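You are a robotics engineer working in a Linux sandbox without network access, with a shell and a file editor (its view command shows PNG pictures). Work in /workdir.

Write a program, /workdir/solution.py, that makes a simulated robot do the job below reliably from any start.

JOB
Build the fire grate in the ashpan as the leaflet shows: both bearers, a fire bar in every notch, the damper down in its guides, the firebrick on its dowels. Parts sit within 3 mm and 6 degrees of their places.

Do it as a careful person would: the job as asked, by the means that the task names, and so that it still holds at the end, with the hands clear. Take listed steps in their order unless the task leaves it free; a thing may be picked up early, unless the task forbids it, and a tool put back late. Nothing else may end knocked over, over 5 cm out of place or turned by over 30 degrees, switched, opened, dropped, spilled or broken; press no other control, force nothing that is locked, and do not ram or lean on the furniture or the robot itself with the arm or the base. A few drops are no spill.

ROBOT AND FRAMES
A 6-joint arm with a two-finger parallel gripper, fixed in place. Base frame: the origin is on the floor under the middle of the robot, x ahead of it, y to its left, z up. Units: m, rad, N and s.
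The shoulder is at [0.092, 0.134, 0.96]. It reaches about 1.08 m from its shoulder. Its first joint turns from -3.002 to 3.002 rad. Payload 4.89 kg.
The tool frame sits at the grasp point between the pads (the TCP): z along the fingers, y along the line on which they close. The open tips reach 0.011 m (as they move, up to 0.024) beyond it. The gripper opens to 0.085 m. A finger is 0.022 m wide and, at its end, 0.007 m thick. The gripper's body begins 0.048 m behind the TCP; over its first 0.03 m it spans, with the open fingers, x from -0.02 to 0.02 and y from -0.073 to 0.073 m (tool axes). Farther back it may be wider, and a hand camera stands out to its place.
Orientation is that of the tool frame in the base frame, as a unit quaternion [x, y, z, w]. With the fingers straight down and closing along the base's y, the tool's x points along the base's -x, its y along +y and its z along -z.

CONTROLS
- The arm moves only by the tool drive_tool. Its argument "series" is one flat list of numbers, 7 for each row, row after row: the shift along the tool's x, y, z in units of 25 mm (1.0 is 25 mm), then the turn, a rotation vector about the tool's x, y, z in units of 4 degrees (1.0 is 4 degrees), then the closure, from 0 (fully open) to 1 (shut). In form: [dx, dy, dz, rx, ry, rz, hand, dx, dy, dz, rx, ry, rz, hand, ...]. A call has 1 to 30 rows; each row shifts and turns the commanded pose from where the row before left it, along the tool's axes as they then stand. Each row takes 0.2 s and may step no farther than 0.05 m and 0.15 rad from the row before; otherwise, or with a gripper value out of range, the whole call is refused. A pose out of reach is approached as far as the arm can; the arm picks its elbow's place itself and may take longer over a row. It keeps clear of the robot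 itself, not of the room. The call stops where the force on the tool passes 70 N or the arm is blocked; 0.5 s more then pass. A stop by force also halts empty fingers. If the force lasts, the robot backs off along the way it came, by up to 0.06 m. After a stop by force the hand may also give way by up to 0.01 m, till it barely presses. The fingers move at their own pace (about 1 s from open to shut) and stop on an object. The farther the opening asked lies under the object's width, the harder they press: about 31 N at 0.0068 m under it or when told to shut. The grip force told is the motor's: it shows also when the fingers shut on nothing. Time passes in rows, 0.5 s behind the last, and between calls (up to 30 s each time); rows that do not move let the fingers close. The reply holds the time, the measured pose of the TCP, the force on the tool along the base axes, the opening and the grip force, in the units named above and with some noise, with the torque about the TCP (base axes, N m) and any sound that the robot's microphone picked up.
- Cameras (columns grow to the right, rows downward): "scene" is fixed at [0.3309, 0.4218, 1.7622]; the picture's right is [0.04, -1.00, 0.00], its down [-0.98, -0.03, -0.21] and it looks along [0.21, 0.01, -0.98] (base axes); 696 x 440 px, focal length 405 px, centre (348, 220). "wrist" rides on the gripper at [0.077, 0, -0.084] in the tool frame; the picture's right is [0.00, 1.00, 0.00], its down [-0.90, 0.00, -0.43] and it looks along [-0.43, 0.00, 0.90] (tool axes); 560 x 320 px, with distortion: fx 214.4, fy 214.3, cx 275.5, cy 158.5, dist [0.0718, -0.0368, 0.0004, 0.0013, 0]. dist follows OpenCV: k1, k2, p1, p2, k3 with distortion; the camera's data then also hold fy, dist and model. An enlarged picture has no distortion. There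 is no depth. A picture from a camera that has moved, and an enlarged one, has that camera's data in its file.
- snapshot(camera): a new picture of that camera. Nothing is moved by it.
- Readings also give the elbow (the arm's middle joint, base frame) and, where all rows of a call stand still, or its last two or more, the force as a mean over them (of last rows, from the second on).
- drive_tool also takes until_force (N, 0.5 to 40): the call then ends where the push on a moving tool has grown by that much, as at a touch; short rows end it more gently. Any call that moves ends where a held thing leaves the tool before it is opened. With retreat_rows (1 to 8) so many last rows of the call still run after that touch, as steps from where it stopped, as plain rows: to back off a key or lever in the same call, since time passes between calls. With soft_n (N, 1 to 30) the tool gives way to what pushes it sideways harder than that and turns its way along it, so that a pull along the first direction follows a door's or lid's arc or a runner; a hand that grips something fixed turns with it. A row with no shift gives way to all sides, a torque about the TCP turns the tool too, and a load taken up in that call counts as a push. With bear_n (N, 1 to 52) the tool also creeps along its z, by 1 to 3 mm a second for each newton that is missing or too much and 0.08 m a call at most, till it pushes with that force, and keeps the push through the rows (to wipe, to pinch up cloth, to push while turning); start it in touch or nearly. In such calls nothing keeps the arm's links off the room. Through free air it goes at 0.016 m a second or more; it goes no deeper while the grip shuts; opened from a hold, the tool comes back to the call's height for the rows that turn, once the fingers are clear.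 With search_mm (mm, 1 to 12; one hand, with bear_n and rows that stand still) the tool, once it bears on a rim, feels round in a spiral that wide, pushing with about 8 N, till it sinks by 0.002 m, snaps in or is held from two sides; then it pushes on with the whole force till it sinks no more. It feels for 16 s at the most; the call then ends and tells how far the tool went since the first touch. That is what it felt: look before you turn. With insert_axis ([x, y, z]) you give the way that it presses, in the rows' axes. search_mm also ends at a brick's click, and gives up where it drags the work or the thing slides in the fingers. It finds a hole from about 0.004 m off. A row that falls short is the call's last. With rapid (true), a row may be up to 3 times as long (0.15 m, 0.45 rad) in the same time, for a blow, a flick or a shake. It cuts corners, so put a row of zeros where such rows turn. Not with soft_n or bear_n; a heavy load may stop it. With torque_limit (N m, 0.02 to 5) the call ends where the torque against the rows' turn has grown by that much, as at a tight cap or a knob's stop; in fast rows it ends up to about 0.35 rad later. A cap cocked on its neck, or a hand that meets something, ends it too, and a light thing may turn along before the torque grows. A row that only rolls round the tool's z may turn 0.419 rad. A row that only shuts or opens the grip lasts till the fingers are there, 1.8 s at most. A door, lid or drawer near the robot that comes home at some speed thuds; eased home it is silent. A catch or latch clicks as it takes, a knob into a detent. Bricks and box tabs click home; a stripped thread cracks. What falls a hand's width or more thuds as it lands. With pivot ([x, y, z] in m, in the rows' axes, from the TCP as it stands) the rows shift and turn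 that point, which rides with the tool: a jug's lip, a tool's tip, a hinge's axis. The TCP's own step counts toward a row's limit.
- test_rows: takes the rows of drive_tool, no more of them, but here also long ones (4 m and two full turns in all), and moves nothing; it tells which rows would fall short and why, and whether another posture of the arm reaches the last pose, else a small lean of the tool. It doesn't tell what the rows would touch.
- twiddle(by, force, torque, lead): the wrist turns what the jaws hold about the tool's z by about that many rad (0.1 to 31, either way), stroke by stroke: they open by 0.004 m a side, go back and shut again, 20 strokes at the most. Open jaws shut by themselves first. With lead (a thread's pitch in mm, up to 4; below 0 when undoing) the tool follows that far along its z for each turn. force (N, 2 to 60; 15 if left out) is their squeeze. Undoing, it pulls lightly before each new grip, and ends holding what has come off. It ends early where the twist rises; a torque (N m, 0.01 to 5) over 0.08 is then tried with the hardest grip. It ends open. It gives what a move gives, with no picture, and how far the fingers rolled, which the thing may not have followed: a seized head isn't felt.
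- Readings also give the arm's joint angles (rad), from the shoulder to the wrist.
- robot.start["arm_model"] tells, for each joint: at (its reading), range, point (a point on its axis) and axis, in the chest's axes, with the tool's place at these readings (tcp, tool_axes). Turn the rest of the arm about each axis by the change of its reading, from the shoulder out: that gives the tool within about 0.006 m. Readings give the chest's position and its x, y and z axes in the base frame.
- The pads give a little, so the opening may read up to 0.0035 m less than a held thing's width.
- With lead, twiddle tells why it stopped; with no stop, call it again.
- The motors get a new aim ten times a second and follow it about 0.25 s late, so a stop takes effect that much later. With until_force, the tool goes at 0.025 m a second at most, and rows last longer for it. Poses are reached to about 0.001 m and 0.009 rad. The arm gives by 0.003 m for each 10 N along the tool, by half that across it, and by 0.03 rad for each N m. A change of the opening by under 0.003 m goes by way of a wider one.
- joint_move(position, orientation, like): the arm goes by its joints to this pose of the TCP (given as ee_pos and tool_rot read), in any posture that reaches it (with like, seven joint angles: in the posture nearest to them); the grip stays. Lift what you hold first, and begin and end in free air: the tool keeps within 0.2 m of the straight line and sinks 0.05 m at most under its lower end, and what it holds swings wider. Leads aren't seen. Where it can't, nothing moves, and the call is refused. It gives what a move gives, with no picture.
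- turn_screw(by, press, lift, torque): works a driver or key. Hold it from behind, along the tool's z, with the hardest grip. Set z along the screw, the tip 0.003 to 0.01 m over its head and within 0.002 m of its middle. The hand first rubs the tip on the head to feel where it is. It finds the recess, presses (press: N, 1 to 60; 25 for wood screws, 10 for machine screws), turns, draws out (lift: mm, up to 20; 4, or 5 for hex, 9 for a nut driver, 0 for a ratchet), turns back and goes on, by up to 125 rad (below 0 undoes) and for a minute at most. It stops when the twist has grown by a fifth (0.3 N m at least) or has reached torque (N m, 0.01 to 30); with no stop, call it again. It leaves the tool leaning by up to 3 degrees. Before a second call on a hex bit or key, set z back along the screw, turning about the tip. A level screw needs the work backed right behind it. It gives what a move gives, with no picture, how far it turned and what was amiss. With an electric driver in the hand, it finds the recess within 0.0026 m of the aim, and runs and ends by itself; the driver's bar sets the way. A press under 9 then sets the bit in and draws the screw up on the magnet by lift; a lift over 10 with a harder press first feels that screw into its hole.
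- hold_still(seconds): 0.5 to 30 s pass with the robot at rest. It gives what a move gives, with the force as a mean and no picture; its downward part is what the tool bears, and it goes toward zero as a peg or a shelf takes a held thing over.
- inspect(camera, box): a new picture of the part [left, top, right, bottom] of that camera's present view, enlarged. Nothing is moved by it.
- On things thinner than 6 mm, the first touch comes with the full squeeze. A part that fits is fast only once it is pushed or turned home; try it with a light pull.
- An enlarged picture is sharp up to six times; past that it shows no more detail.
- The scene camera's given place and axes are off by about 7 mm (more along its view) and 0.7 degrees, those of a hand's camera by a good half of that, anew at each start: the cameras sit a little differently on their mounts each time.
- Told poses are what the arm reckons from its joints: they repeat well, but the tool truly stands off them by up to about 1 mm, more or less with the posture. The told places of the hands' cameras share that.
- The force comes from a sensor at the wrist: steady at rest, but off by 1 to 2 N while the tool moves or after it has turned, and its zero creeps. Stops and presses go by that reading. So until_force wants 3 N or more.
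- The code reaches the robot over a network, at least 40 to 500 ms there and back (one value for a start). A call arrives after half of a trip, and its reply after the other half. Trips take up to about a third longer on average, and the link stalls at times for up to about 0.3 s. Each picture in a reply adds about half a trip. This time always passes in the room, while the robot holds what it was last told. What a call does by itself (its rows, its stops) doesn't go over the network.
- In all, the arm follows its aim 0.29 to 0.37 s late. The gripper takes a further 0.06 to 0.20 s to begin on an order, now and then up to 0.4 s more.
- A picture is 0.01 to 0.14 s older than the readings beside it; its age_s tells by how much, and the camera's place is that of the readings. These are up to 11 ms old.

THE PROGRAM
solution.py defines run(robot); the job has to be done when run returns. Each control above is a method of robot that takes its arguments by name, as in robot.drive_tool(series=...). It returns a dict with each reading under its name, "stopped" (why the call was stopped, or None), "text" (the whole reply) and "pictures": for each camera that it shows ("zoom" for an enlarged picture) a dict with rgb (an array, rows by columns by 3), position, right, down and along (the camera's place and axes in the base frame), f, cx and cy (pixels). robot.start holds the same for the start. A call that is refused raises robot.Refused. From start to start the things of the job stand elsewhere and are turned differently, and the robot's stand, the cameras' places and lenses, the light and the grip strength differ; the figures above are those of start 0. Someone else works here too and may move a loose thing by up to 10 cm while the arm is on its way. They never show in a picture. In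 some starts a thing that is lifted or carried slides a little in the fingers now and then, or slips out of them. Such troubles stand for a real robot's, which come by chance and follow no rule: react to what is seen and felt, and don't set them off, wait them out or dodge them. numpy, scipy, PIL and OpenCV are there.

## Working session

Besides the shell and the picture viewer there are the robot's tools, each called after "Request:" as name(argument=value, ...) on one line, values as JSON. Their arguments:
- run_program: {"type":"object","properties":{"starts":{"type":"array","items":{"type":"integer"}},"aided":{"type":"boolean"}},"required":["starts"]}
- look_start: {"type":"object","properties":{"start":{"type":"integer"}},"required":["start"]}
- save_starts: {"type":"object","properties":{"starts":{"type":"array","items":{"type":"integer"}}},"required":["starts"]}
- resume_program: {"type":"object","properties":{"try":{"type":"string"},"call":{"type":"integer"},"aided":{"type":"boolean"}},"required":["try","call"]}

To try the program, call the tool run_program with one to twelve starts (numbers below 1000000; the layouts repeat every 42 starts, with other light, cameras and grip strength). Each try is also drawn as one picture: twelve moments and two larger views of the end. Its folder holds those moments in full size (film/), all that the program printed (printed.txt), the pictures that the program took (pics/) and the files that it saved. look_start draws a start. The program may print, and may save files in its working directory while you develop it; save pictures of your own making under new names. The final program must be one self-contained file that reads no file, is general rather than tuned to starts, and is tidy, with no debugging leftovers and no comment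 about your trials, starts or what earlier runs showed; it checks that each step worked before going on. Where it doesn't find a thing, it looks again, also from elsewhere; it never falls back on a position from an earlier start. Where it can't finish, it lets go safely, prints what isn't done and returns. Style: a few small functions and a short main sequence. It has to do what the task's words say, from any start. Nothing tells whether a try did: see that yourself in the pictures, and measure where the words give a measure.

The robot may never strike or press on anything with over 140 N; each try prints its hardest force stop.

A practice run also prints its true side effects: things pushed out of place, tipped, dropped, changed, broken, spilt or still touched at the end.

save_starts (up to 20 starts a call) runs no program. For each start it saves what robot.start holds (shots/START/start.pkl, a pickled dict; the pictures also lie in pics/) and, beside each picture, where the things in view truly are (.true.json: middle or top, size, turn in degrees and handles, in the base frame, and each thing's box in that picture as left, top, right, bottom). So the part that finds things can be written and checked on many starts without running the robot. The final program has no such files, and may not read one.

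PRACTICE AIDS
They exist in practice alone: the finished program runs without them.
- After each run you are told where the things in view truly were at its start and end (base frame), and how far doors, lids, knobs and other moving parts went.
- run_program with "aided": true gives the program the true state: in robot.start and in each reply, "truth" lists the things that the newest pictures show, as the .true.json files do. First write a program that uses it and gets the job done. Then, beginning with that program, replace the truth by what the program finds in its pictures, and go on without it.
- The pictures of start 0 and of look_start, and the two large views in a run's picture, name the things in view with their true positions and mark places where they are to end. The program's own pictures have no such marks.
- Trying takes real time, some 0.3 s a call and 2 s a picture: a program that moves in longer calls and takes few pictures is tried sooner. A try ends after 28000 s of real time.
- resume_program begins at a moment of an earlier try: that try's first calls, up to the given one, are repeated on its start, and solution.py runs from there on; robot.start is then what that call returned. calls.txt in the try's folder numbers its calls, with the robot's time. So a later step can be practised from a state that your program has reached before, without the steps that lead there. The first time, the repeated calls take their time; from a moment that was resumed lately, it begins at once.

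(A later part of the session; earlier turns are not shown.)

```bash
cd /workdir && ls && wc -l src/* && cat src/a_geometry.py
```

```text
base.py
build.py
dev.py
e1.py
ed.py
eng.py
g.pkl
geo0.py
geo1.py
mont.py
o1
o2
pics
runs
shots
showlog.py
slides.py
solution.py
src
start0
t.py
t_board.py
t_dims.py
t_hand.py
t_plan.py
tools.py
x23.npy
x_search.py
  209 src/a_geometry.py
  253 src/b_vision.py
  192 src/c_plan.py
   83 src/d_arm.py
  354 src/e_job.py
   45 src/z_dev.py
 1136 total
"""Builds the fire grate: both bearers, the bars from the middle outward, the damper, the firebrick.

Things are found by fitting the edges of their shapes to the pictures. Each part is picked up, measured in
the fingers, lowered by feel and checked in its place; one that lies wrongly is set down and gripped anew.
Lengths are in mm and angles in degrees. Poses are 4x4 matrices in the frame of the board's top: x along it
from the bars to the damper's stand, y toward the leaflet.
"""
from functools import lru_cache

import cv2
import numpy as np
from numpy.linalg import inv, norm
from scipy.spatial import ConvexHull
from scipy.spatial.transform import Rotation

UP = np.array([0.0, 0.0, 1.0])
RANDOM = np.random.default_rng(0)


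class Stuck(Exception):
    """The job cannot go on."""


class Setback(Exception):
    """A step went wrong and has to be begun anew."""


class Dropped(Setback):
    """The part has left the fingers."""


# ---------------------------------------------------------------- poses

def pose(shift=(0, 0, 0), turn=(0, 0, 0)):
    """Poses from origins and rotation vectors."""
    shift, turn = np.broadcast_arrays(shift, turn)
    T = np.tile(np.eye(4), shift.shape[:-1] + (1, 1))
    T[..., :3, :3] = Rotation.from_rotvec(np.radians(turn).reshape(-1, 3)).as_matrix().reshape(turn.shape + (3,))
    T[..., :3, 3] = shift
    return T


def at(x=0, y=0, z=0):
    return pose(shift=np.stack(np.broadcast_arrays(x, y, z), -1))


def turned(x=0, y=0, z=0):
    return pose(turn=np.stack(np.broadcast_arrays(x, y, z), -1))


def frame(x, y, z, origin):
    return pose(origin, turn_of(np.column_stack([x, y, z])))


def turn_of(T):
    return Rotation.from_matrix(T[..., :3, :3]).as_rotvec(degrees=True)


def carry(T, points):
    return points @ T[..., :3, :3].swapaxes(-1, -2) + T[..., None, :3, 3]


def apart(A, B):
    """The distance and the angle between poses."""
    return norm(A[..., :3, 3] - B[..., :3, 3], axis=-1), norm(turn_of(inv(A) @ B), axis=-1)


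def unit(v):
    return v / (norm(v, axis=-1, keepdims=True) + 1e-9)


def grid(*values):
    return [g.ravel() for g in np.meshgrid(*values)]


# ---------------------------------------------------------------- shapes

def prism(outline, axis, low, high):
    """The corners of a convex outline drawn out along an axis."""
    return np.array([np.insert(np.array(p, float), axis, h) for h in (low, high) for p in outline])


def box(x0, x1, y0, y1, z0, z1):
    return prism([(x0, y0), (x1, y0), (x1, y1), (x0, y1)], 2, z0, z1)


def mirrored(solids, *axes):
    for axis in axes:
        solids = solids + [s * (1 - 2 * np.eye(3)[axis]) for s in solids]
    return solids


class Shape:
    """A union of convex prisms, with points along its edges, their tangents and the two faces' normals."""

    def __init__(self, solids, spacing=2.0, bevels=0.0):
        self.solids = solids
        self.planes = [np.unique(ConvexHull(s).equations.round(7), axis=0) for s in solids]
        self.corners = np.vstack(solids)
        self.size = np.ptp(self.corners, axis=0)
        rows = []
        for solid, planes, bevel in zip(solids, self.planes, np.broadcast_to(bevels, len(solids))):
            n = len(solid) // 2
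            for i in range(n):
                for a, b in solid[[[i, (i + 1) % n], [n + i, n + (i + 1) % n], [i, n + i]]]:
                    faces = planes[abs(planes @ np.append((a + b) / 2, 1)) < 1e-3, :3][[0, -1]]
                    count = int(norm(b - a) / spacing)
                    rows += [(a + (b - a) * (k + 0.5) / count, bevel * faces.sum(0), unit(b - a), *faces)
                             for k in range(count)]
        points, inset, tangents, n1, n2 = np.array(rows).transpose(1, 0, 2)
        real = sum(self.contains(points + 0.2 * way) for way in (n1 - n2, n2 - n1, n1 + n2)) % 2 == 0
        self.points, self.tangents, self.normals = (points - inset)[real], tangents[real], (n1[real], n2[real])

    def contains(self, points):
        return np.any([(points @ p[:, :3].T + p[:, 3]).max(-1) < 0 for p in self.planes], axis=0)


class Thing:
    def __init__(self, shape=None, place=None):
        self.shape = shape
        self.pose = at() if place is None else place


class Part(Thing):
    """A loose part. While it isn't known, its pose only tells where to look first."""

    def __init__(self, shape, place=None):
        super().__init__(shape, place)
        self.name, self.known = NAMES[shape], place is not None


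class Seat:
    """A part's place in the pan. snag: the least height over it at which the part can hang; fall: the most
    from which it may be let go."""

    def __init__(self, shape, pan, place, snag, fall):
        self.shape, self.pan, self.place, self.snag, self.fall = shape, pan, place, snag, fall

    @property
    def poses(self):
        return self.pan.pose @ self.place @ turned(z=[0, 180])

    def holds(self, part):
        distance, angle = apart(part.pose, self.poses)
        return part.known and part.shape is self.shape and distance.min() < 2.2 and angle.min() < 4.5


TOOTH = np.array([(-2.7, 4.5), (2.7, 4.5), (2.7, 12.7), (0.7, 16.5), (-0.7, 16.5), (-2.7, 12.7)])
BEARER = Shape([box(-3, 3, -59, 59, -9.5, 4.5), prism([(-50, -9.5), (-46, -16.5), (46, -16.5), (50, -9.5)], 0, -3, 3)]
               + [prism(TOOTH + (13 * (k - 3.5), 0), 0, -3, 3) for k in range(8)])
BAR = Shape([box(-76, 76, -3.5, 3.5, -5, 14), prism([(-46, -5), (-37, -14), (37, -14), (46, -5)], 1, -3.5, 3.5)],
            spacing=1.7, bevels=0.15)
DAMPER = Shape([box(-2, 2, -28, 28, -32, 26), box(-4, 4, -12, 12, 19.5, 32)], spacing=1, bevels=(0.05, 0.4))
BRICK = Shape([box(-11, 11, -34, 34, -26, 26)], bevels=0.2)
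BRICK_HOLES = np.array([(0, -18, -26), (0, 18, -26)])

PAN_RIM = mirrored([prism([(0, 21.5), (46.5, 21.5), (46.5, 30.5), (44.5, 33.5), (0, 33.5)], 1, 51, 54),
                    prism([(88, 21.5), (53.5, 21.5), (53.5, 30.5), (55.5, 33.5), (88, 33.5)], 1, 51, 54)], 0, 1)
PAN_WALLS = mirrored([box(-88, 88, 51, 54, 0, 21.5), box(-88, -85, 22, 51, 3.5, 33.5), box(85, 88, 0, 51, 0, 33.5)], 1)
PAN_GUIDES = mirrored([box(-96, -93, 22, 32, 0, 33.5), box(-93, -88, 28.6, 32, 0, 31.5)], 1)
PAN_BASE = [box(-88, 85, -51, 51, 0, 3.5), box(-93, -88, -28.6, 28.6, 0, 3.5), box(88.4, 112, -35.8, 35.8, 0, 29.5)]
PAN = Shape(PAN_RIM + PAN_WALLS + PAN_GUIDES + PAN_BASE)

BAR_STANDS = [(-245, y) for y in (40, 0, 80, -40, 120, -80, -120)]
BEARER_STANDS = [(180, 20), (230, 20)]
DAMPER_STAND = (300, 65)
BAR_FORK = mirrored([box(54, 66, 3.8, 9, 8.5, 13.5)], 1) + [box(54, 66, -9, 9, 0, 8.5)]
STANDS = Thing(Shape([s + (*p, 0) for p in BAR_STANDS for s in mirrored(BAR_FORK, 0)]
                     + [s + (*p, 0) for p in BEARER_STANDS for s in mirrored([box(3.3, 9, 30, 42, 0, 10.6)], 0, 1)]
                     + [s + (*DAMPER_STAND, 0) for s in mirrored([box(2.6, 10, -22, 22, 0, 15.8)], 0)]))
BOARD = Thing(Shape([box(-350, 350, -150, 150, -9, 0)], 5))
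BOARD_HEIGHT = 749
LEAFLET = Shape([prism([(-96, -9), (45, 256), (96, -9)], 0, -210, 210)], 5)
NAMES = {BEARER: "grate bearer", BAR: "fire bar", DAMPER: "damper plate", BRICK: "firebrick"}
PLAY = 10


def kit():
    """The parts as they stand in their holders; the brick has none."""
    return [*(Part(BEARER, at(*stand, 16.5)) for stand in BEARER_STANDS),
            *(Part(BAR, at(*stand, 14)) for stand in BAR_STANDS), Part(DAMPER, at(*DAMPER_STAND, 31.5)), Part(BRICK)]


def leaflet_steps(pan):
    return [*(Seat(BEARER, pan, at(x, 0, 31.2), snag=8, fall=2) for x in (-50, 50)),
            *(Seat(BAR, pan, at(0, 13 * notch, 41.6), snag=9, fall=12) for notch in (0, 1, -1, 2, -2, 3, -3)),
            Seat(DAMPER, pan, at(-90.6, 0, 35.3), snag=18, fall=12), Seat(BRICK, pan, at(100.3, 0, 55), snag=3, fall=1)]


def tip_reach(opening):
    """How far the fingertips stand beyond the tool's origin; they swing on links."""
    return np.sqrt(57.15 ** 2 - (opening / 2 - 5.6) ** 2) - 32.75


@lru_cache(None)
def fingers(opening):
    y, z = opening / 2, tip_reach(opening)
    links = prism([(y, z - 38), (y + 31, z - 42), (68 + y / 8, -72), (60, -95), (0, -95)], 0, -19, 19)
    return Shape(mirrored([box(-11, 11, y, y + 7, z - 38, z), box(-8, 8, y + 7, y + 14, z - 42, z - 4.5), links], 1))


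@lru_cache(None)
def hand_points(width):
    """Points on the hand with its camera, both shut on that width and opened from it."""
    body = Shape([box(-39, 39, -39, 39, -290, -100), box(-55, -30, -18, 18, -125, -83),
                  box(60, 102, -16, 16, -120, -81)], 8)
    jaws = [fingers(width), fingers(width + PLAY)]
    return np.vstack([body.points, body.corners] + [j.corners for j in jaws] + [j.points[::7] for j in jaws]
                     + [j.points[j.points[:, 2] > j.points[:, 2].max() - 6] for j in jaws])
```

```bash
cd /workdir && cat src/b_vision.py
```

```text
# ---------------------------------------------------------------- pictures

def depth_map(things, eye, f, centre, size):
    """The depth of the nearest thing at each pixel of a pinhole camera."""
    nearness = np.full(size, 1e-9)
    for thing in things:
        T = inv(eye) @ thing.pose
        for solid, planes in zip(thing.shape.solids, thing.shape.planes):
            corners = carry(T, solid)
            pixels = f * corners[:, :2] / np.maximum(corners[:, 2:], 1) + centre
            (u0, v0), (u1, v1) = np.clip([pixels.min(0), pixels.max(0) + 2], 0, size[::-1]).astype(int)
            u, v = (np.arange(u0, u1) - centre[0]) / f, (np.arange(v0, v1)[:, None] - centre[1]) / f
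            front, back = 1.0, 0.0
            for n, height in zip(planes[:, :3] @ T[:3, :3].T, planes @ inv(T)[:, 3] + 1e-6):
                crossing = -n[0] / height * u - (n[1] * v + n[2]) / height
                front, back = (np.minimum(front, crossing), back) if height > 0 else (front, np.maximum(back, crossing))
            patch = nearness[v0:v1, u0:u1]
            np.maximum(patch, np.where(front > back, front, 0), out=patch)
    return 1 / nearness


def widened(image, radius):
    return cv2.dilate(image, cv2.getStructuringElement(cv2.MORPH_ELLIPSE, (2 * radius + 1,) * 2))


class View:
    """A picture with its camera's told place, which mount corrects."""

    def __init__(self, picture, board, mount, hand=()):
        self.told = frame(picture["right"], picture["down"], picture["along"], 1000 * np.array(picture["position"]))
        self.board, self.mount, self.hand = board, mount, hand
        self.f, self.centre = picture["f"], np.array([picture["cx"], picture["cy"]]) - 0.5
        self.image = np.log(cv2.GaussianBlur(picture["rgb"].astype(np.float32) + 20, (0, 0), 0.7))
        self.size = self.image.shape[:2]

    @property
    def eye(self):
        return inv(self.board.pose) @ self.told @ self.mount.pose

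    def project(self, T, points):
        """The pixels and depths of points of a thing at pose T."""
        seen = carry(inv(self.eye) @ T, points)
        return self.f * seen[..., :2] / np.maximum(seen[..., 2:], 1) + self.centre, seen[..., 2]

    def shows(self, pixels):
        u, v = pixels[..., 0], pixels[..., 1]
        return (u > 3) & (v > 3) & (u < self.size[1] - 4) & (v < self.size[0] - 4)

    def cells(self, pixels):
        return tuple(np.clip(pixels[..., 1 - k] + 0.5, 0, self.size[k] - 1).astype(int) for k in (0, 1))

    def sample(self, pixels):
        return cv2.remap(self.image, pixels.astype(np.float32), None, cv2.INTER_LINEAR, borderMode=cv2.BORDER_REPLICATE)

    def depth(self, things):
        return widened(depth_map([*things, *self.hand], self.eye, self.f, self.centre, self.size), 1)

    def edges(self, thing, depth):
        """The thing's edge points that are in sight, with their pixels and their normals in the picture."""
        shape, eye = thing.shape, (inv(thing.pose) @ self.eye)[:3, 3]
        pixels, distance = self.project(thing.pose, shape.points)
        facing = np.any([(unit(eye - shape.points) * n).sum(1) > 0.2 for n in shape.normals], axis=0)
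        seen = facing & self.shows(pixels) & (distance < depth[self.cells(pixels)] + 1)
        way = unit(self.project(thing.pose, shape.points + shape.tangents)[0] - pixels)
        return shape.points[seen], pixels[seen], way[seen, ::-1] * (1, -1)

    def match(self, pixels, normals, reach):
        """How far along each normal the picture's nearest good edge lies, and how clear it is (0 to 1)."""
        steps = np.arange(-int(2 * reach) - 3, int(2 * reach) + 4)
        line = pixels[:, None] + steps[:, None] * normals[:, None]
        side = (normals[:, ::-1] * (1, -1))[:, None]
        profile = np.mean([self.sample(line + k * side) for k in (-1.5, 0, 1.5)], axis=0)
        light = np.exp(2 * profile)
        slope = norm(light[:, 2:] - light[:, :-2], axis=2)
        before, here, after = slope[:, :-2], slope[:, 1:-1], slope[:, 2:]
        peak = (here >= before) & (here > after)
        offset = peak * (steps[2:-2] + 0.5 * (after - before) / np.maximum(2 * here - before - after, 1e-6))
        clear = peak * here ** 2 / (here ** 2 + (0.2 * light[:, 2:-2].mean(2)) ** 2)
        best = np.arange(len(pixels)), (clear * np.exp(-0.5 * (offset / reach) ** 2)).argmax(1)
        return offset[best], clear[best]

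    def scale(self, T):
        """Pixels to a mm at that place."""
        return self.f / max((inv(self.eye) @ T)[2, 3], 80)


def matches(views, things, others, reach):
    """For each view and thing: its edge points in sight, and the picture's edges within reach of them."""
    for view in views:
        depth = view.depth([*things, *others])
        for thing in things:
            points, pixels, normals = view.edges(thing, depth)
            if len(points):
                offset, clear = view.match(pixels, normals, max(reach * view.scale(thing.pose), 1.3))
                yield view, thing, points, pixels + offset[:, None] * normals, normals, clear


def misfit(found):
    return np.concatenate([((view.project(thing.pose, points)[0] - pixels) * normals).sum(1)
                           for view, thing, points, pixels, normals, _ in found])


def fit(views, things, others, free, reaches=(2, 1, 0.5, 0.3)):
    """Moves the poses in free, {thing: (mm, degrees) of doubt}, till the things' edges meet the pictures'.

    Returns the share of the edges that do."""
    starts = [thing.pose for thing in free]
    doubt = np.concatenate([np.broadcast_to(d, 3) for pair in free.values() for d in pair])
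    x = np.zeros(len(doubt))

    def errors(x):
        steps = (x * doubt).reshape(-1, 6)
        for thing, start, step in zip(free, starts, pose(steps[:, :3], steps[:, 3:])):
            thing.pose = start @ step
        return misfit(found)

    for reach in reaches:
        found = list(matches(views, things, others, reach))
        if not found:
            return 0.0
        clear = np.concatenate([m[-1] for m in found])
        error = errors(x)
        slope = np.array([(errors(x + 1e-4 * e) - error) / 1e-4 for e in np.eye(len(x))])
        for _ in range(6):
            weighted = slope * 0.5 * clear / (1 + (error / max(reach, 0.7)) ** 2)
            x = x - np.linalg.solve(weighted @ slope.T + np.eye(len(x)), weighted @ error + x)
            error = errors(x)
    return np.mean((clear > 0.25) & (abs(error) < 1.5))


class Evidence:
    """Rates many poses of a shape at once by those edges of a view that the known things don't explain."""
    WAYS, NEUTRAL = 12, 0.3

    def __init__(self, view, known, place):
        self.view, self.depth, self.scale = view, view.depth(known), view.scale(place)
        smooth = cv2.GaussianBlur(view.image, (0, 0), 0.7)
        du, dv = (cv2.Sobel(smooth, -1, *order, scale=0.25) for order in ((1, 0), (0, 1)))
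        slope = np.array([norm(du * np.cos(a) + dv * np.sin(a), axis=2) for a in np.arange(self.WAYS) * np.pi / self.WAYS])
        slope = np.maximum(slope - 1.5 * np.roll(slope, self.WAYS // 2, axis=0), 0).astype(np.float32)
        slope = np.array([np.maximum(s - cv2.GaussianBlur(s, (0, 0), 3), 0) for s in slope])
        explained = np.zeros(slope.shape, np.uint8)
        for thing in known:
            _, pixels, normals = view.edges(thing, self.depth)
            for k in (-1, 0, 1):
                explained[((self.way(normals) + k) % self.WAYS, *view.cells(pixels))] = 1
        explained |= view.depth([thing for thing in known if thing.shape is not LEAFLET]) > self.depth
        cap = np.where([widened(e, 2) for e in explained], self.NEUTRAL, 1)
        self.clear, self.spread = np.minimum(slope ** 2 / (slope ** 2 + 0.035 ** 2), cap).astype(np.float32), {}

    def way(self, normals):
        return np.rint(np.arctan2(normals[..., 1], normals[..., 0]) * self.WAYS / np.pi).astype(int) % self.WAYS

    def near_edges(self, reach):
        if reach not in self.spread:
            maps, fade = self.clear, np.float32(np.exp(-1 / (reach * self.scale)))
            for _ in range(int(3 * reach * self.scale)):
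                maps = np.maximum(maps, [fade * widened(m, 1) for m in maps])
            self.spread[reach] = maps - self.NEUTRAL
        return self.spread[reach]

    def rate(self, shape, poses, reach, count, among=None):
        among = np.arange(len(shape.points)) if among is None else among
        some = among[np.linspace(0, len(among) - 1, count).astype(int)]
        points = shape.points[some]
        eye = np.einsum("nji,nj->ni", poses[:, :3, :3], self.view.eye[:3, 3] - poses[:, :3, 3])
        first, second = (eye @ n[some].T > (points * n[some]).sum(1) for n in shape.normals)
        pixels, distance = self.view.project(poses, points)
        along = self.view.project(poses, points + shape.tangents[some])[0] - pixels
        cells = self.view.cells(pixels)
        weight = ((first ^ second) + 0.5 * (first & second)) * np.hypot(along[..., 0], along[..., 1]) * distance
        seen = self.view.shows(pixels) & (distance < self.depth[cells] + reach + 1)
        near = self.near_edges(reach)[((self.way(along) + self.WAYS // 2) % self.WAYS, *cells)]
        return (near * weight * seen).mean(1) / self.view.f


def best_of(rate, poses, count):
    score = np.concatenate([rate(poses[i:i + 4000]) for i in range(0, len(poses), 4000)])
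    return poses[np.argsort(-score)[:count]]


def climb(rate, poses, shift, turn, rounds=10):
    """Betters each pose by ever smaller random steps; the best comes first."""
    for size in np.geomspace(1, 0.2, rounds):
        steps = RANDOM.normal(0, size, (len(poses), 24, 6)) * (RANDOM.random((len(poses), 24, 6)) < 0.6)
        steps[:, 0] = 0
        tried = poses[:, None] @ pose(steps[..., :3] * shift, steps[..., 3:] * turn)
        score = rate(tried.reshape(-1, 4, 4)).reshape(len(poses), -1)
        poses = tried[np.arange(len(poses)), score.argmax(1)]
    return poses[np.argsort(-score.max(1))]


def find_sheet(view, colour, corners, poses):
    """The pose at which a rectangle has most of a colour (weights of red, green, blue) over its surround."""
    tint = cv2.GaussianBlur(view.image @ np.float32(colour), (0, 0), 1.5)
    share = np.linspace(0.05, 0.95, 12)[:, None, None]
    sides = np.roll(corners, -1, axis=0) - corners

    def rate(poses, gap):
        inner, outer = (view.project(poses, (corners + share * sides + d * unit(np.roll(sides, -1, axis=0))).reshape(-1, 3))[0]
                        for d in (gap, -gap))
        step = np.tanh(tint[view.cells(inner)] - tint[view.cells(outer)])
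        return np.where(view.shows(inner) & view.shows(outer), step, 0.2).mean(1)

    poses = best_of(lambda p: rate(p, 20), poses, 40)
    for gap in (12, 4):
        poses = climb(lambda p: rate(p, gap), poses, (gap, gap, 0), (0, 0, gap / 5))
    return poses[0], rate(poses[:1], 8)[0]


def resting_poses(shape, ground, spot, radius, count):
    """Random poses of a shape lying about a spot: on one of its faces, or leaning."""
    faces = pose(turn=Rotation.create_group("O").as_rotvec(degrees=True))
    faces = faces[abs(faces[:, 2, :3]) @ shape.size < 100]
    lean = RANDOM.normal(0, 1, (count, 3)) * (RANDOM.random((count, 1)) < 0.4) * np.minimum(12 * swing(shape), 25)
    x, y = (spot[:2] + RANDOM.uniform(-radius, radius, (count, 2))).T
    poses = at(x, y) @ turned(z=RANDOM.uniform(0, 360, count)) @ RANDOM.choice(faces, count) @ pose(turn=lean)
    poses[:, 2, 3] = ground.overlap(poses, shape.points[::len(shape.points) // 40])
    return poses[poses[:, 2, 3] < 100]


def swing(shape):
    """The turn about each of its axes that moves the shape's far corners by a mm."""
    return np.degrees(2 / np.sqrt(norm(shape.size) ** 2 - shape.size ** 2))


def search(shape, evidence, poses):
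    """The pose of the shape that the views bear out best, starting from these guesses, and its rating."""
    def rate(reach, count, some=evidence):
        return lambda poses: np.mean([e.rate(shape, poses, reach, count) for e in some], axis=0)

    poses = best_of(rate(5, 50, evidence[:1]), poses, 30000)
    poses = climb(rate(4, 100), best_of(rate(5, 100), poses, 300), 4, 5 * swing(shape))
    poses = climb(rate(2, 200), poses[:40], 2, 2.5 * swing(shape))
    flips = pose(turn=Rotation.create_group("O").as_rotvec(degrees=True))
    flips = flips[norm(abs(flips[:, :3, :3]) @ shape.size - shape.size, axis=1) < 40]
    poses = climb(rate(2, 200), (poses[:4, None] @ flips).reshape(-1, 4, 4), 3, 2.5 * swing(shape))
    poses = climb(rate(1, 400), poses[:12], 0.8, swing(shape))
    return poses[0], rate(1, 400)(poses[:1])[0]


def holes_seen(views, brick):
    """Above 0 where the underside of a brick at that pose shows its two holes, below 0 where it shows none."""
    score = 0.0
    for view in views:
        facing = unit((inv(brick) @ view.eye)[:3, 3] - BRICK_HOLES.mean(0)) @ -UP
        pixels = view.project(brick, BRICK_HOLES + np.array([(0, 0, 0), (0, 7, 0), (0, -7, 0)])[:, None])[0]
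        if facing > 0.15 and view.shows(pixels).all():
            hole, *beside = view.sample(pixels).mean(2)
            score += facing * np.mean(np.min(beside, axis=0) - hole - 0.06)
    return score
```

```bash
cd /workdir && cat src/c_plan.py src/d_arm.py
```

```text
# ---------------------------------------------------------------- planning

SHOULDER = np.array([60.0, 0.0, 960.0])
STRETCH = 810
HOVER = 16
DOWNWARD = turned(y=180)
CAMERA = frame((0, 1, 0), (-0.9028, 0, -0.4301), (-0.4301, 0, 0.9028), (77, 0, -84))


class Ground:
    """The height of the topmost thing over each mm of the table."""
    ORIGIN, SIZE, FAR = np.array([700, 600]), (1200, 1400), 1e6

    def __init__(self, things, margin=0):
        depth = depth_map(things, at(z=self.FAR) @ turned(x=180), self.FAR, self.ORIGIN, self.SIZE)
        self.height = widened(np.maximum(self.FAR - depth, -BOARD.shape.size[2]).astype(np.float32), margin)

    def under(self, points):
        u, v = self.ORIGIN[0] + points[..., 0] + 0.5, self.ORIGIN[1] - points[..., 1] + 0.5
        return self.height[np.clip(v, 0, self.SIZE[0] - 1).astype(int), np.clip(u, 0, self.SIZE[1] - 1).astype(int)]

    def overlap(self, poses, points):
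        """How far each pose has to rise for the points that it carries to be clear."""
        batches = (carry(poses[i:i + 1000], points) for i in range(0, len(poses) + 1, 1000))
        return np.concatenate([(self.under(p) - p[..., 2]).max(1) for p in batches])


def lean_of(tools):
    return np.degrees(np.arccos(np.clip(-tools[..., 2, 2], -1, 1)))


class Reach:
    """Which tool poses the arm can take."""

    def __init__(self, board):
        self.board = board

    @property
    def shoulder(self):
        return carry(inv(self.board.pose), SHOULDER)[0]

    def bearing(self, point):
        way = point - self.shoulder
        return np.degrees(np.arctan2(way[..., 1], way[..., 0]))

    def joints(self, tools):
        """The places of the three wrist joints, from the forearm's end to the hand, and the hand's roll."""
        third = tools[:, :3, 3] - 242 * tools[:, :3, 2]
        radius = norm((third - self.shoulder)[:, :2], axis=1)
        heading = np.radians(self.bearing(third)) - np.arcsin(134 / np.maximum(radius, 135))
        side = np.stack([-np.sin(heading), np.cos(heading), 0 * heading], -1)
        link = unit(np.cross(tools[:, :3, 2], side))
        roll = np.degrees(np.arccos(np.clip(-(link * tools[:, :3, 0]).sum(1), -1, 1)))
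        return np.stack([third - 100 * link - 134 * side, third - 100 * link, third]), roll

    def stretch(self, tools):
        return norm(self.joints(tools)[0][0] - self.shoulder, axis=1)

    def eased(self, tools, limit, headroom=0):
        """The poses, leant outward about the fingertips as far as the arm's length needs, up to a limit."""
        tips = carry(tools, np.array([0, 0, 20.0]))[:, 0]
        axis, result = unit(np.cross(tips - self.shoulder, UP)), tools.copy()
        for angle in np.arange(0.5, limit + 0.1, 0.5):
            far = self.stretch(at(z=headroom) @ result) > STRETCH
            if far.any():
                result[far] = pose(tips[far], angle * axis[far]) @ pose(-tips[far]) @ tools[far]
        return result

    def cost(self, tools, ground, headroom=0):
        """How awkward each pose is; endless where the arm can't take it or its wrist would touch something."""
        joints, roll = self.joints(tools)
        lean, stretch = lean_of(tools), self.stretch(at(z=headroom) @ tools)
        skin = joints[:, :, None] + np.array([(0, 0, -75), (70, 0, -45), (-70, 0, -45), (0, 70, -45), (0, -70, -45)])
        free = (ground.under(skin) < skin[..., 2]).all((0, 2))
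        free &= norm((tools @ CAMERA)[:, :3, 3] - joints[0], axis=1) > 135
        able = free & (stretch <= STRETCH) & (stretch > 250) & (roll < 160) & (lean < 62)
        return np.where(able, lean / 15 + (lean / 40) ** 2 + roll / 120, np.inf)


def pad_contact(shape, axis, held):
    """The area on which the pads hold the shape at these poses in the hand, and that area's middle on it."""
    x, z = grid(np.arange(-10.5, 11), tip_reach(shape.size[axis]) - np.arange(0.5, 37))
    plane = np.delete(np.arange(3), axis)
    cells = np.stack(np.meshgrid(*[np.arange(-150, 150, 0.5) + 0.25] * 2, indexing="ij"), -1)
    pad = carry(inv(held), np.column_stack([x, 0 * x, z]))
    i, j = np.moveaxis(np.clip(2 * pad[..., plane] + 300, 0, 599).astype(int), -1, 0)
    left, right = (shape.contains(np.insert(cells, axis, side * (shape.size[axis] / 2 - 0.2), axis=-1))[i, j]
                   for side in (-1, 1))
    both = (left & right)[..., None]
    return np.sqrt(both.sum((1, 2)) * (left | right).sum(1)), (pad * both).sum(1) / np.maximum(both.sum(1), 1)


def way_out(tool):
    """Upward, as nearly as the plane of the pads allows, scaled to a rise of 1."""
    way = UP - tool[:3, 1] * tool[2, 1]
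    return way / way[2]


class Grips:
    """The ways to grip a shape where it lies, with the fingers closing along one of its axes."""

    def __init__(self, shape, place, axis, side, reach, ground):
        self.width, across = int(shape.size[axis]), side * place[:3, axis]
        down = unit(across * across[2] - UP)
        middle = frame(np.cross(across, down), across, down, place[:3, 3])
        top = carry(inv(middle) @ place, shape.corners)[:, 2].min()
        lean, shift, depth = grid(np.arange(-60, 61, 7.5), [-40, -28, -19.5, *np.arange(-13, 14, 3.25), 19.5, 28, 40],
                                  [*(top + np.array([6, 9, 11, 15, 24])), 4, 12])
        tools = (middle @ at(shift, 0, depth - 11 * abs(np.sin(np.radians(lean)))) @ turned(y=lean)
                 @ at(z=-tip_reach(self.width)))
        picks = reach.eased(tools, 3, 30)
        rise = np.maximum(ground.overlap(picks, hand_points(self.width)) + 1, 0)
        raised = pose(rise[:, None] * way_out(middle))
        picks, held = raised @ picks, inv(raised @ tools) @ place
        area, contact = pad_contact(shape, axis, held)
        x, _, z = np.moveaxis(carry(held, shape.points[::4]), -1, 0)
        clear = ~((z < -76) | ((z < -43) & (abs(x) < 25))).any(1)
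        for height in (0, 10, 25):
            clear &= ground.overlap(pose(height * way_out(middle)) @ picks, hand_points(self.width)) < 0
        cost = reach.cost(picks, ground, 25) + 0.5 * apart(picks, tools)[1] + 0.5 * (rise > 0)
        good = clear & (area > 8) & np.isfinite(cost)
        self.picks, self.held, self.area, self.contact = picks[good], held[good], area[good], contact[good]
        self.cost = cost[good] + 60 / np.sqrt(self.area) + self.sag(place)

    def sag(self, place):
        """How hard the shape's weight twists it in each grip."""
        return 3 * norm(self.contact @ place[:2, :3].T, axis=1) / np.sqrt(self.area)


class Move:
    """Gripping a part with the tool at pick, so that it sits at held in the hand, and taking it to target."""

    def __init__(self, cost, pick, width, held, target, seat):
        self.cost, self.pick, self.width, self.held, self.target, self.seat = cost, pick, width, held, target, seat


class Planner:
    """Chooses how to grip a shape and where to take it: to its seat, or to a rest from which it can get there."""

    def __init__(self, shape, others, reach):
        self.shape, self.reach, self.ground = shape, reach, Ground(others, 1)
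        self.rests = self.free_rests(Ground(others, 20))

    def free_rests(self, ground):
        shape = self.shape
        faces = pose(turn=Rotation.create_group("O").as_rotvec(degrees=True))
        faces[:, 2, 3] = abs(faces[:, 2, :3]) @ shape.size / 2
        x, yaw = grid([-60, 40, 140, 240], [0, 45])
        rests = ((at(x, -85) @ turned(z=yaw))[:, None] @ faces).reshape(-1, 4, 4)
        rests = rests[ground.overlap(rests, shape.points) < 0.5]
        if shape is DAMPER:
            rests = np.concatenate([rests[abs(rests[:, 2, 0]) > 0.9], at(*DAMPER_STAND, 31.5) @ turned(z=[0, 180])])
        return rests

    def grips(self, place):
        return [Grips(self.shape, place, axis, side, self.reach, self.ground) for axis in range(3) for side in (1, -1)
                if self.shape.size[axis] < 75 and abs(place[2, axis]) < 0.8]

    def best_move(self, all_grips, target, seat=None):
        fall, headroom = (seat.fall, seat.snag + HOVER + 3) if seat else (0.5, HOVER + 3)
        moves = []
        for grips in all_grips:
            tools = target @ inv(grips.held)
            cost = grips.cost + grips.sag(target) + self.reach.cost(tools, self.ground, headroom)
            able = np.flatnonzero(np.isfinite(cost))
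            short = np.maximum(self.ground.overlap(tools[able], hand_points(grips.width)) + 1, 0)
            cost[able] += np.where(short <= fall, 0.1 * short, np.inf)
            if np.isfinite(cost).any():
                k = cost.argmin()
                moves.append(Move(cost[k], grips.picks[k], grips.width, grips.held[k], target, seat))
        return sorted(moves, key=lambda m: m.cost)[:1]

    def set_aside(self, grips):
        """The moves to a rest, the most useful first."""
        moves = [m for rest in self.rests for m in self.best_move(grips, rest)]
        return sorted(moves, key=lambda m: m.cost + 20 * self.moves_left(m.target))

    def plan(self, place, seat, rests_allowed=2):
        """The first move on the way from that place to the seat, or None."""
        grips = self.grips(place)
        direct = [m for target in seat.poses for m in self.best_move(grips, target, seat)]
        if direct or not rests_allowed:
            return min(direct, key=lambda m: m.cost, default=None)
        return next((m for m in self.set_aside(grips)[:6] if self.plan(m.target, seat, rests_allowed - 1)), None)

    def moves_left(self, rest):
        """A rough count: the hand turns a part by a quarter at a time, and only about an axis that it spans."""
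        if abs(rest[2, 2]) > 0.9:
            return 1 if rest[2, 2] > 0 else 3
        return 2 if self.shape.size[abs(rest[2, :2]).argmin()] < 75 else 3


# ---------------------------------------------------------------- the arm

class Arm:
    """Drives the tool to poses in the board's frame, keeping track of the commanded pose."""

    def __init__(self, robot, board):
        self.robot, self.board, self.closure, self.holding = robot, board, 0.0, None
        self.read(robot.start)
        self.aim, self.astray = self.told, False

    def read(self, reply):
        self.told = pose(1000 * np.array(reply["ee_pos"]), Rotation.from_quat(reply["tool_rot"]).as_rotvec(degrees=True))
        self.opening = 1000 * reply["width"]

    @property
    def tool(self):
        return inv(self.board.pose) @ self.told

    def send(self, rows, **options):
        """One call of drive_tool; returns why it stopped, if it did."""
        reply = self.robot.drive_tool(series=[float(x) for row in rows for x in (*row, self.closure)], **options)
        self.read(reply)
        stopped = reply["stopped"] or ""
        if self.holding and ("left the tool" in stopped or self.opening < self.holding / 2 - 1):
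            self.holding, self.aim = None, self.told
            raise Dropped("the part slipped out of the fingers")
        return stopped

    def rows_to(self, tool, stride):
        goal = self.board.pose @ tool
        shift, turn = goal[:3, 3] - self.aim[:3, 3], turn_of(inv(self.aim) @ goal)
        count = int(max(norm(shift) / stride, norm(turn) / 8)) + 1
        axes = (self.aim @ pose(turn=np.arange(count)[:, None] * turn / count))[:, :3, :3]
        self.aim = goal
        return [(*(shift @ R / count / 25), *(turn / count / 4)) for R in axes]

    def move(self, *tools, stride=35):
        """Goes through free air."""
        rows = [row for tool in tools for row in self.rows_to(tool, stride)] + [(0,) * 6]
        stopped = any(self.send(rows[i:i + 30]) for i in range(0, len(rows), 30))
        slack = inv(self.aim) @ self.told
        if stopped or norm(slack[:3, 3]) > 4:
            self.aim = self.told
            raise Setback("the arm did not get where it should")
        self.aim = self.aim @ pose(0.2 * slack[:3, 3], 0.2 * turn_of(slack))

    def feel(self, *tools, force=5, stride=5):
        """Goes through these poses till it meets that force; returns how far short of the last it ended."""
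        start = self.aim[:3, 3]
        rows = [row for tool in tools for row in self.rows_to(tool, stride)]
        way = unit(self.aim[:3, 3] - start)
        stopped = any(self.send(rows[i:i + 30], until_force=force) for i in range(0, len(rows), 30))
        short = (self.aim - self.told)[:3, 3] @ way
        if stopped:
            self.aim = pose(-short * way) @ self.aim
            if apart(self.aim, self.told)[1] > 0.7:
                self.aim = self.told
        return short

    def grope(self):
        """Bears down lightly and feels round for a hole; tells whether the part ended in one."""
        stopped = self.send([(0,) * 6] * 2, bear_n=6, search_mm=3, insert_axis=(-self.tool[2, :3]).tolist())
        self.aim, self.astray = self.told, not stopped
        return "it sank" in stopped

    def withdraw(self, height):
        """Rises along the pads. A search that ran out leaves the commanded pose unknown until the hand is free."""
        self.send(self.rows_to(pose(height * way_out(self.tool)) @ self.tool, 10) + [(0,) * 6])
        if self.astray or apart(self.aim, self.told)[0] > 4:
            self.aim, self.astray = self.told, False

    def open(self, opening):
        self.holding, self.closure = None, 1 - min(opening, 85) / 85
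        self.send([(0,) * 6])

    def grip(self, width):
        self.open(0)
        if not width - 4.5 < self.opening < width + 3:
            self.open(width + PLAY)
            raise Setback("the fingers did not close on the part")
        self.holding = width
```

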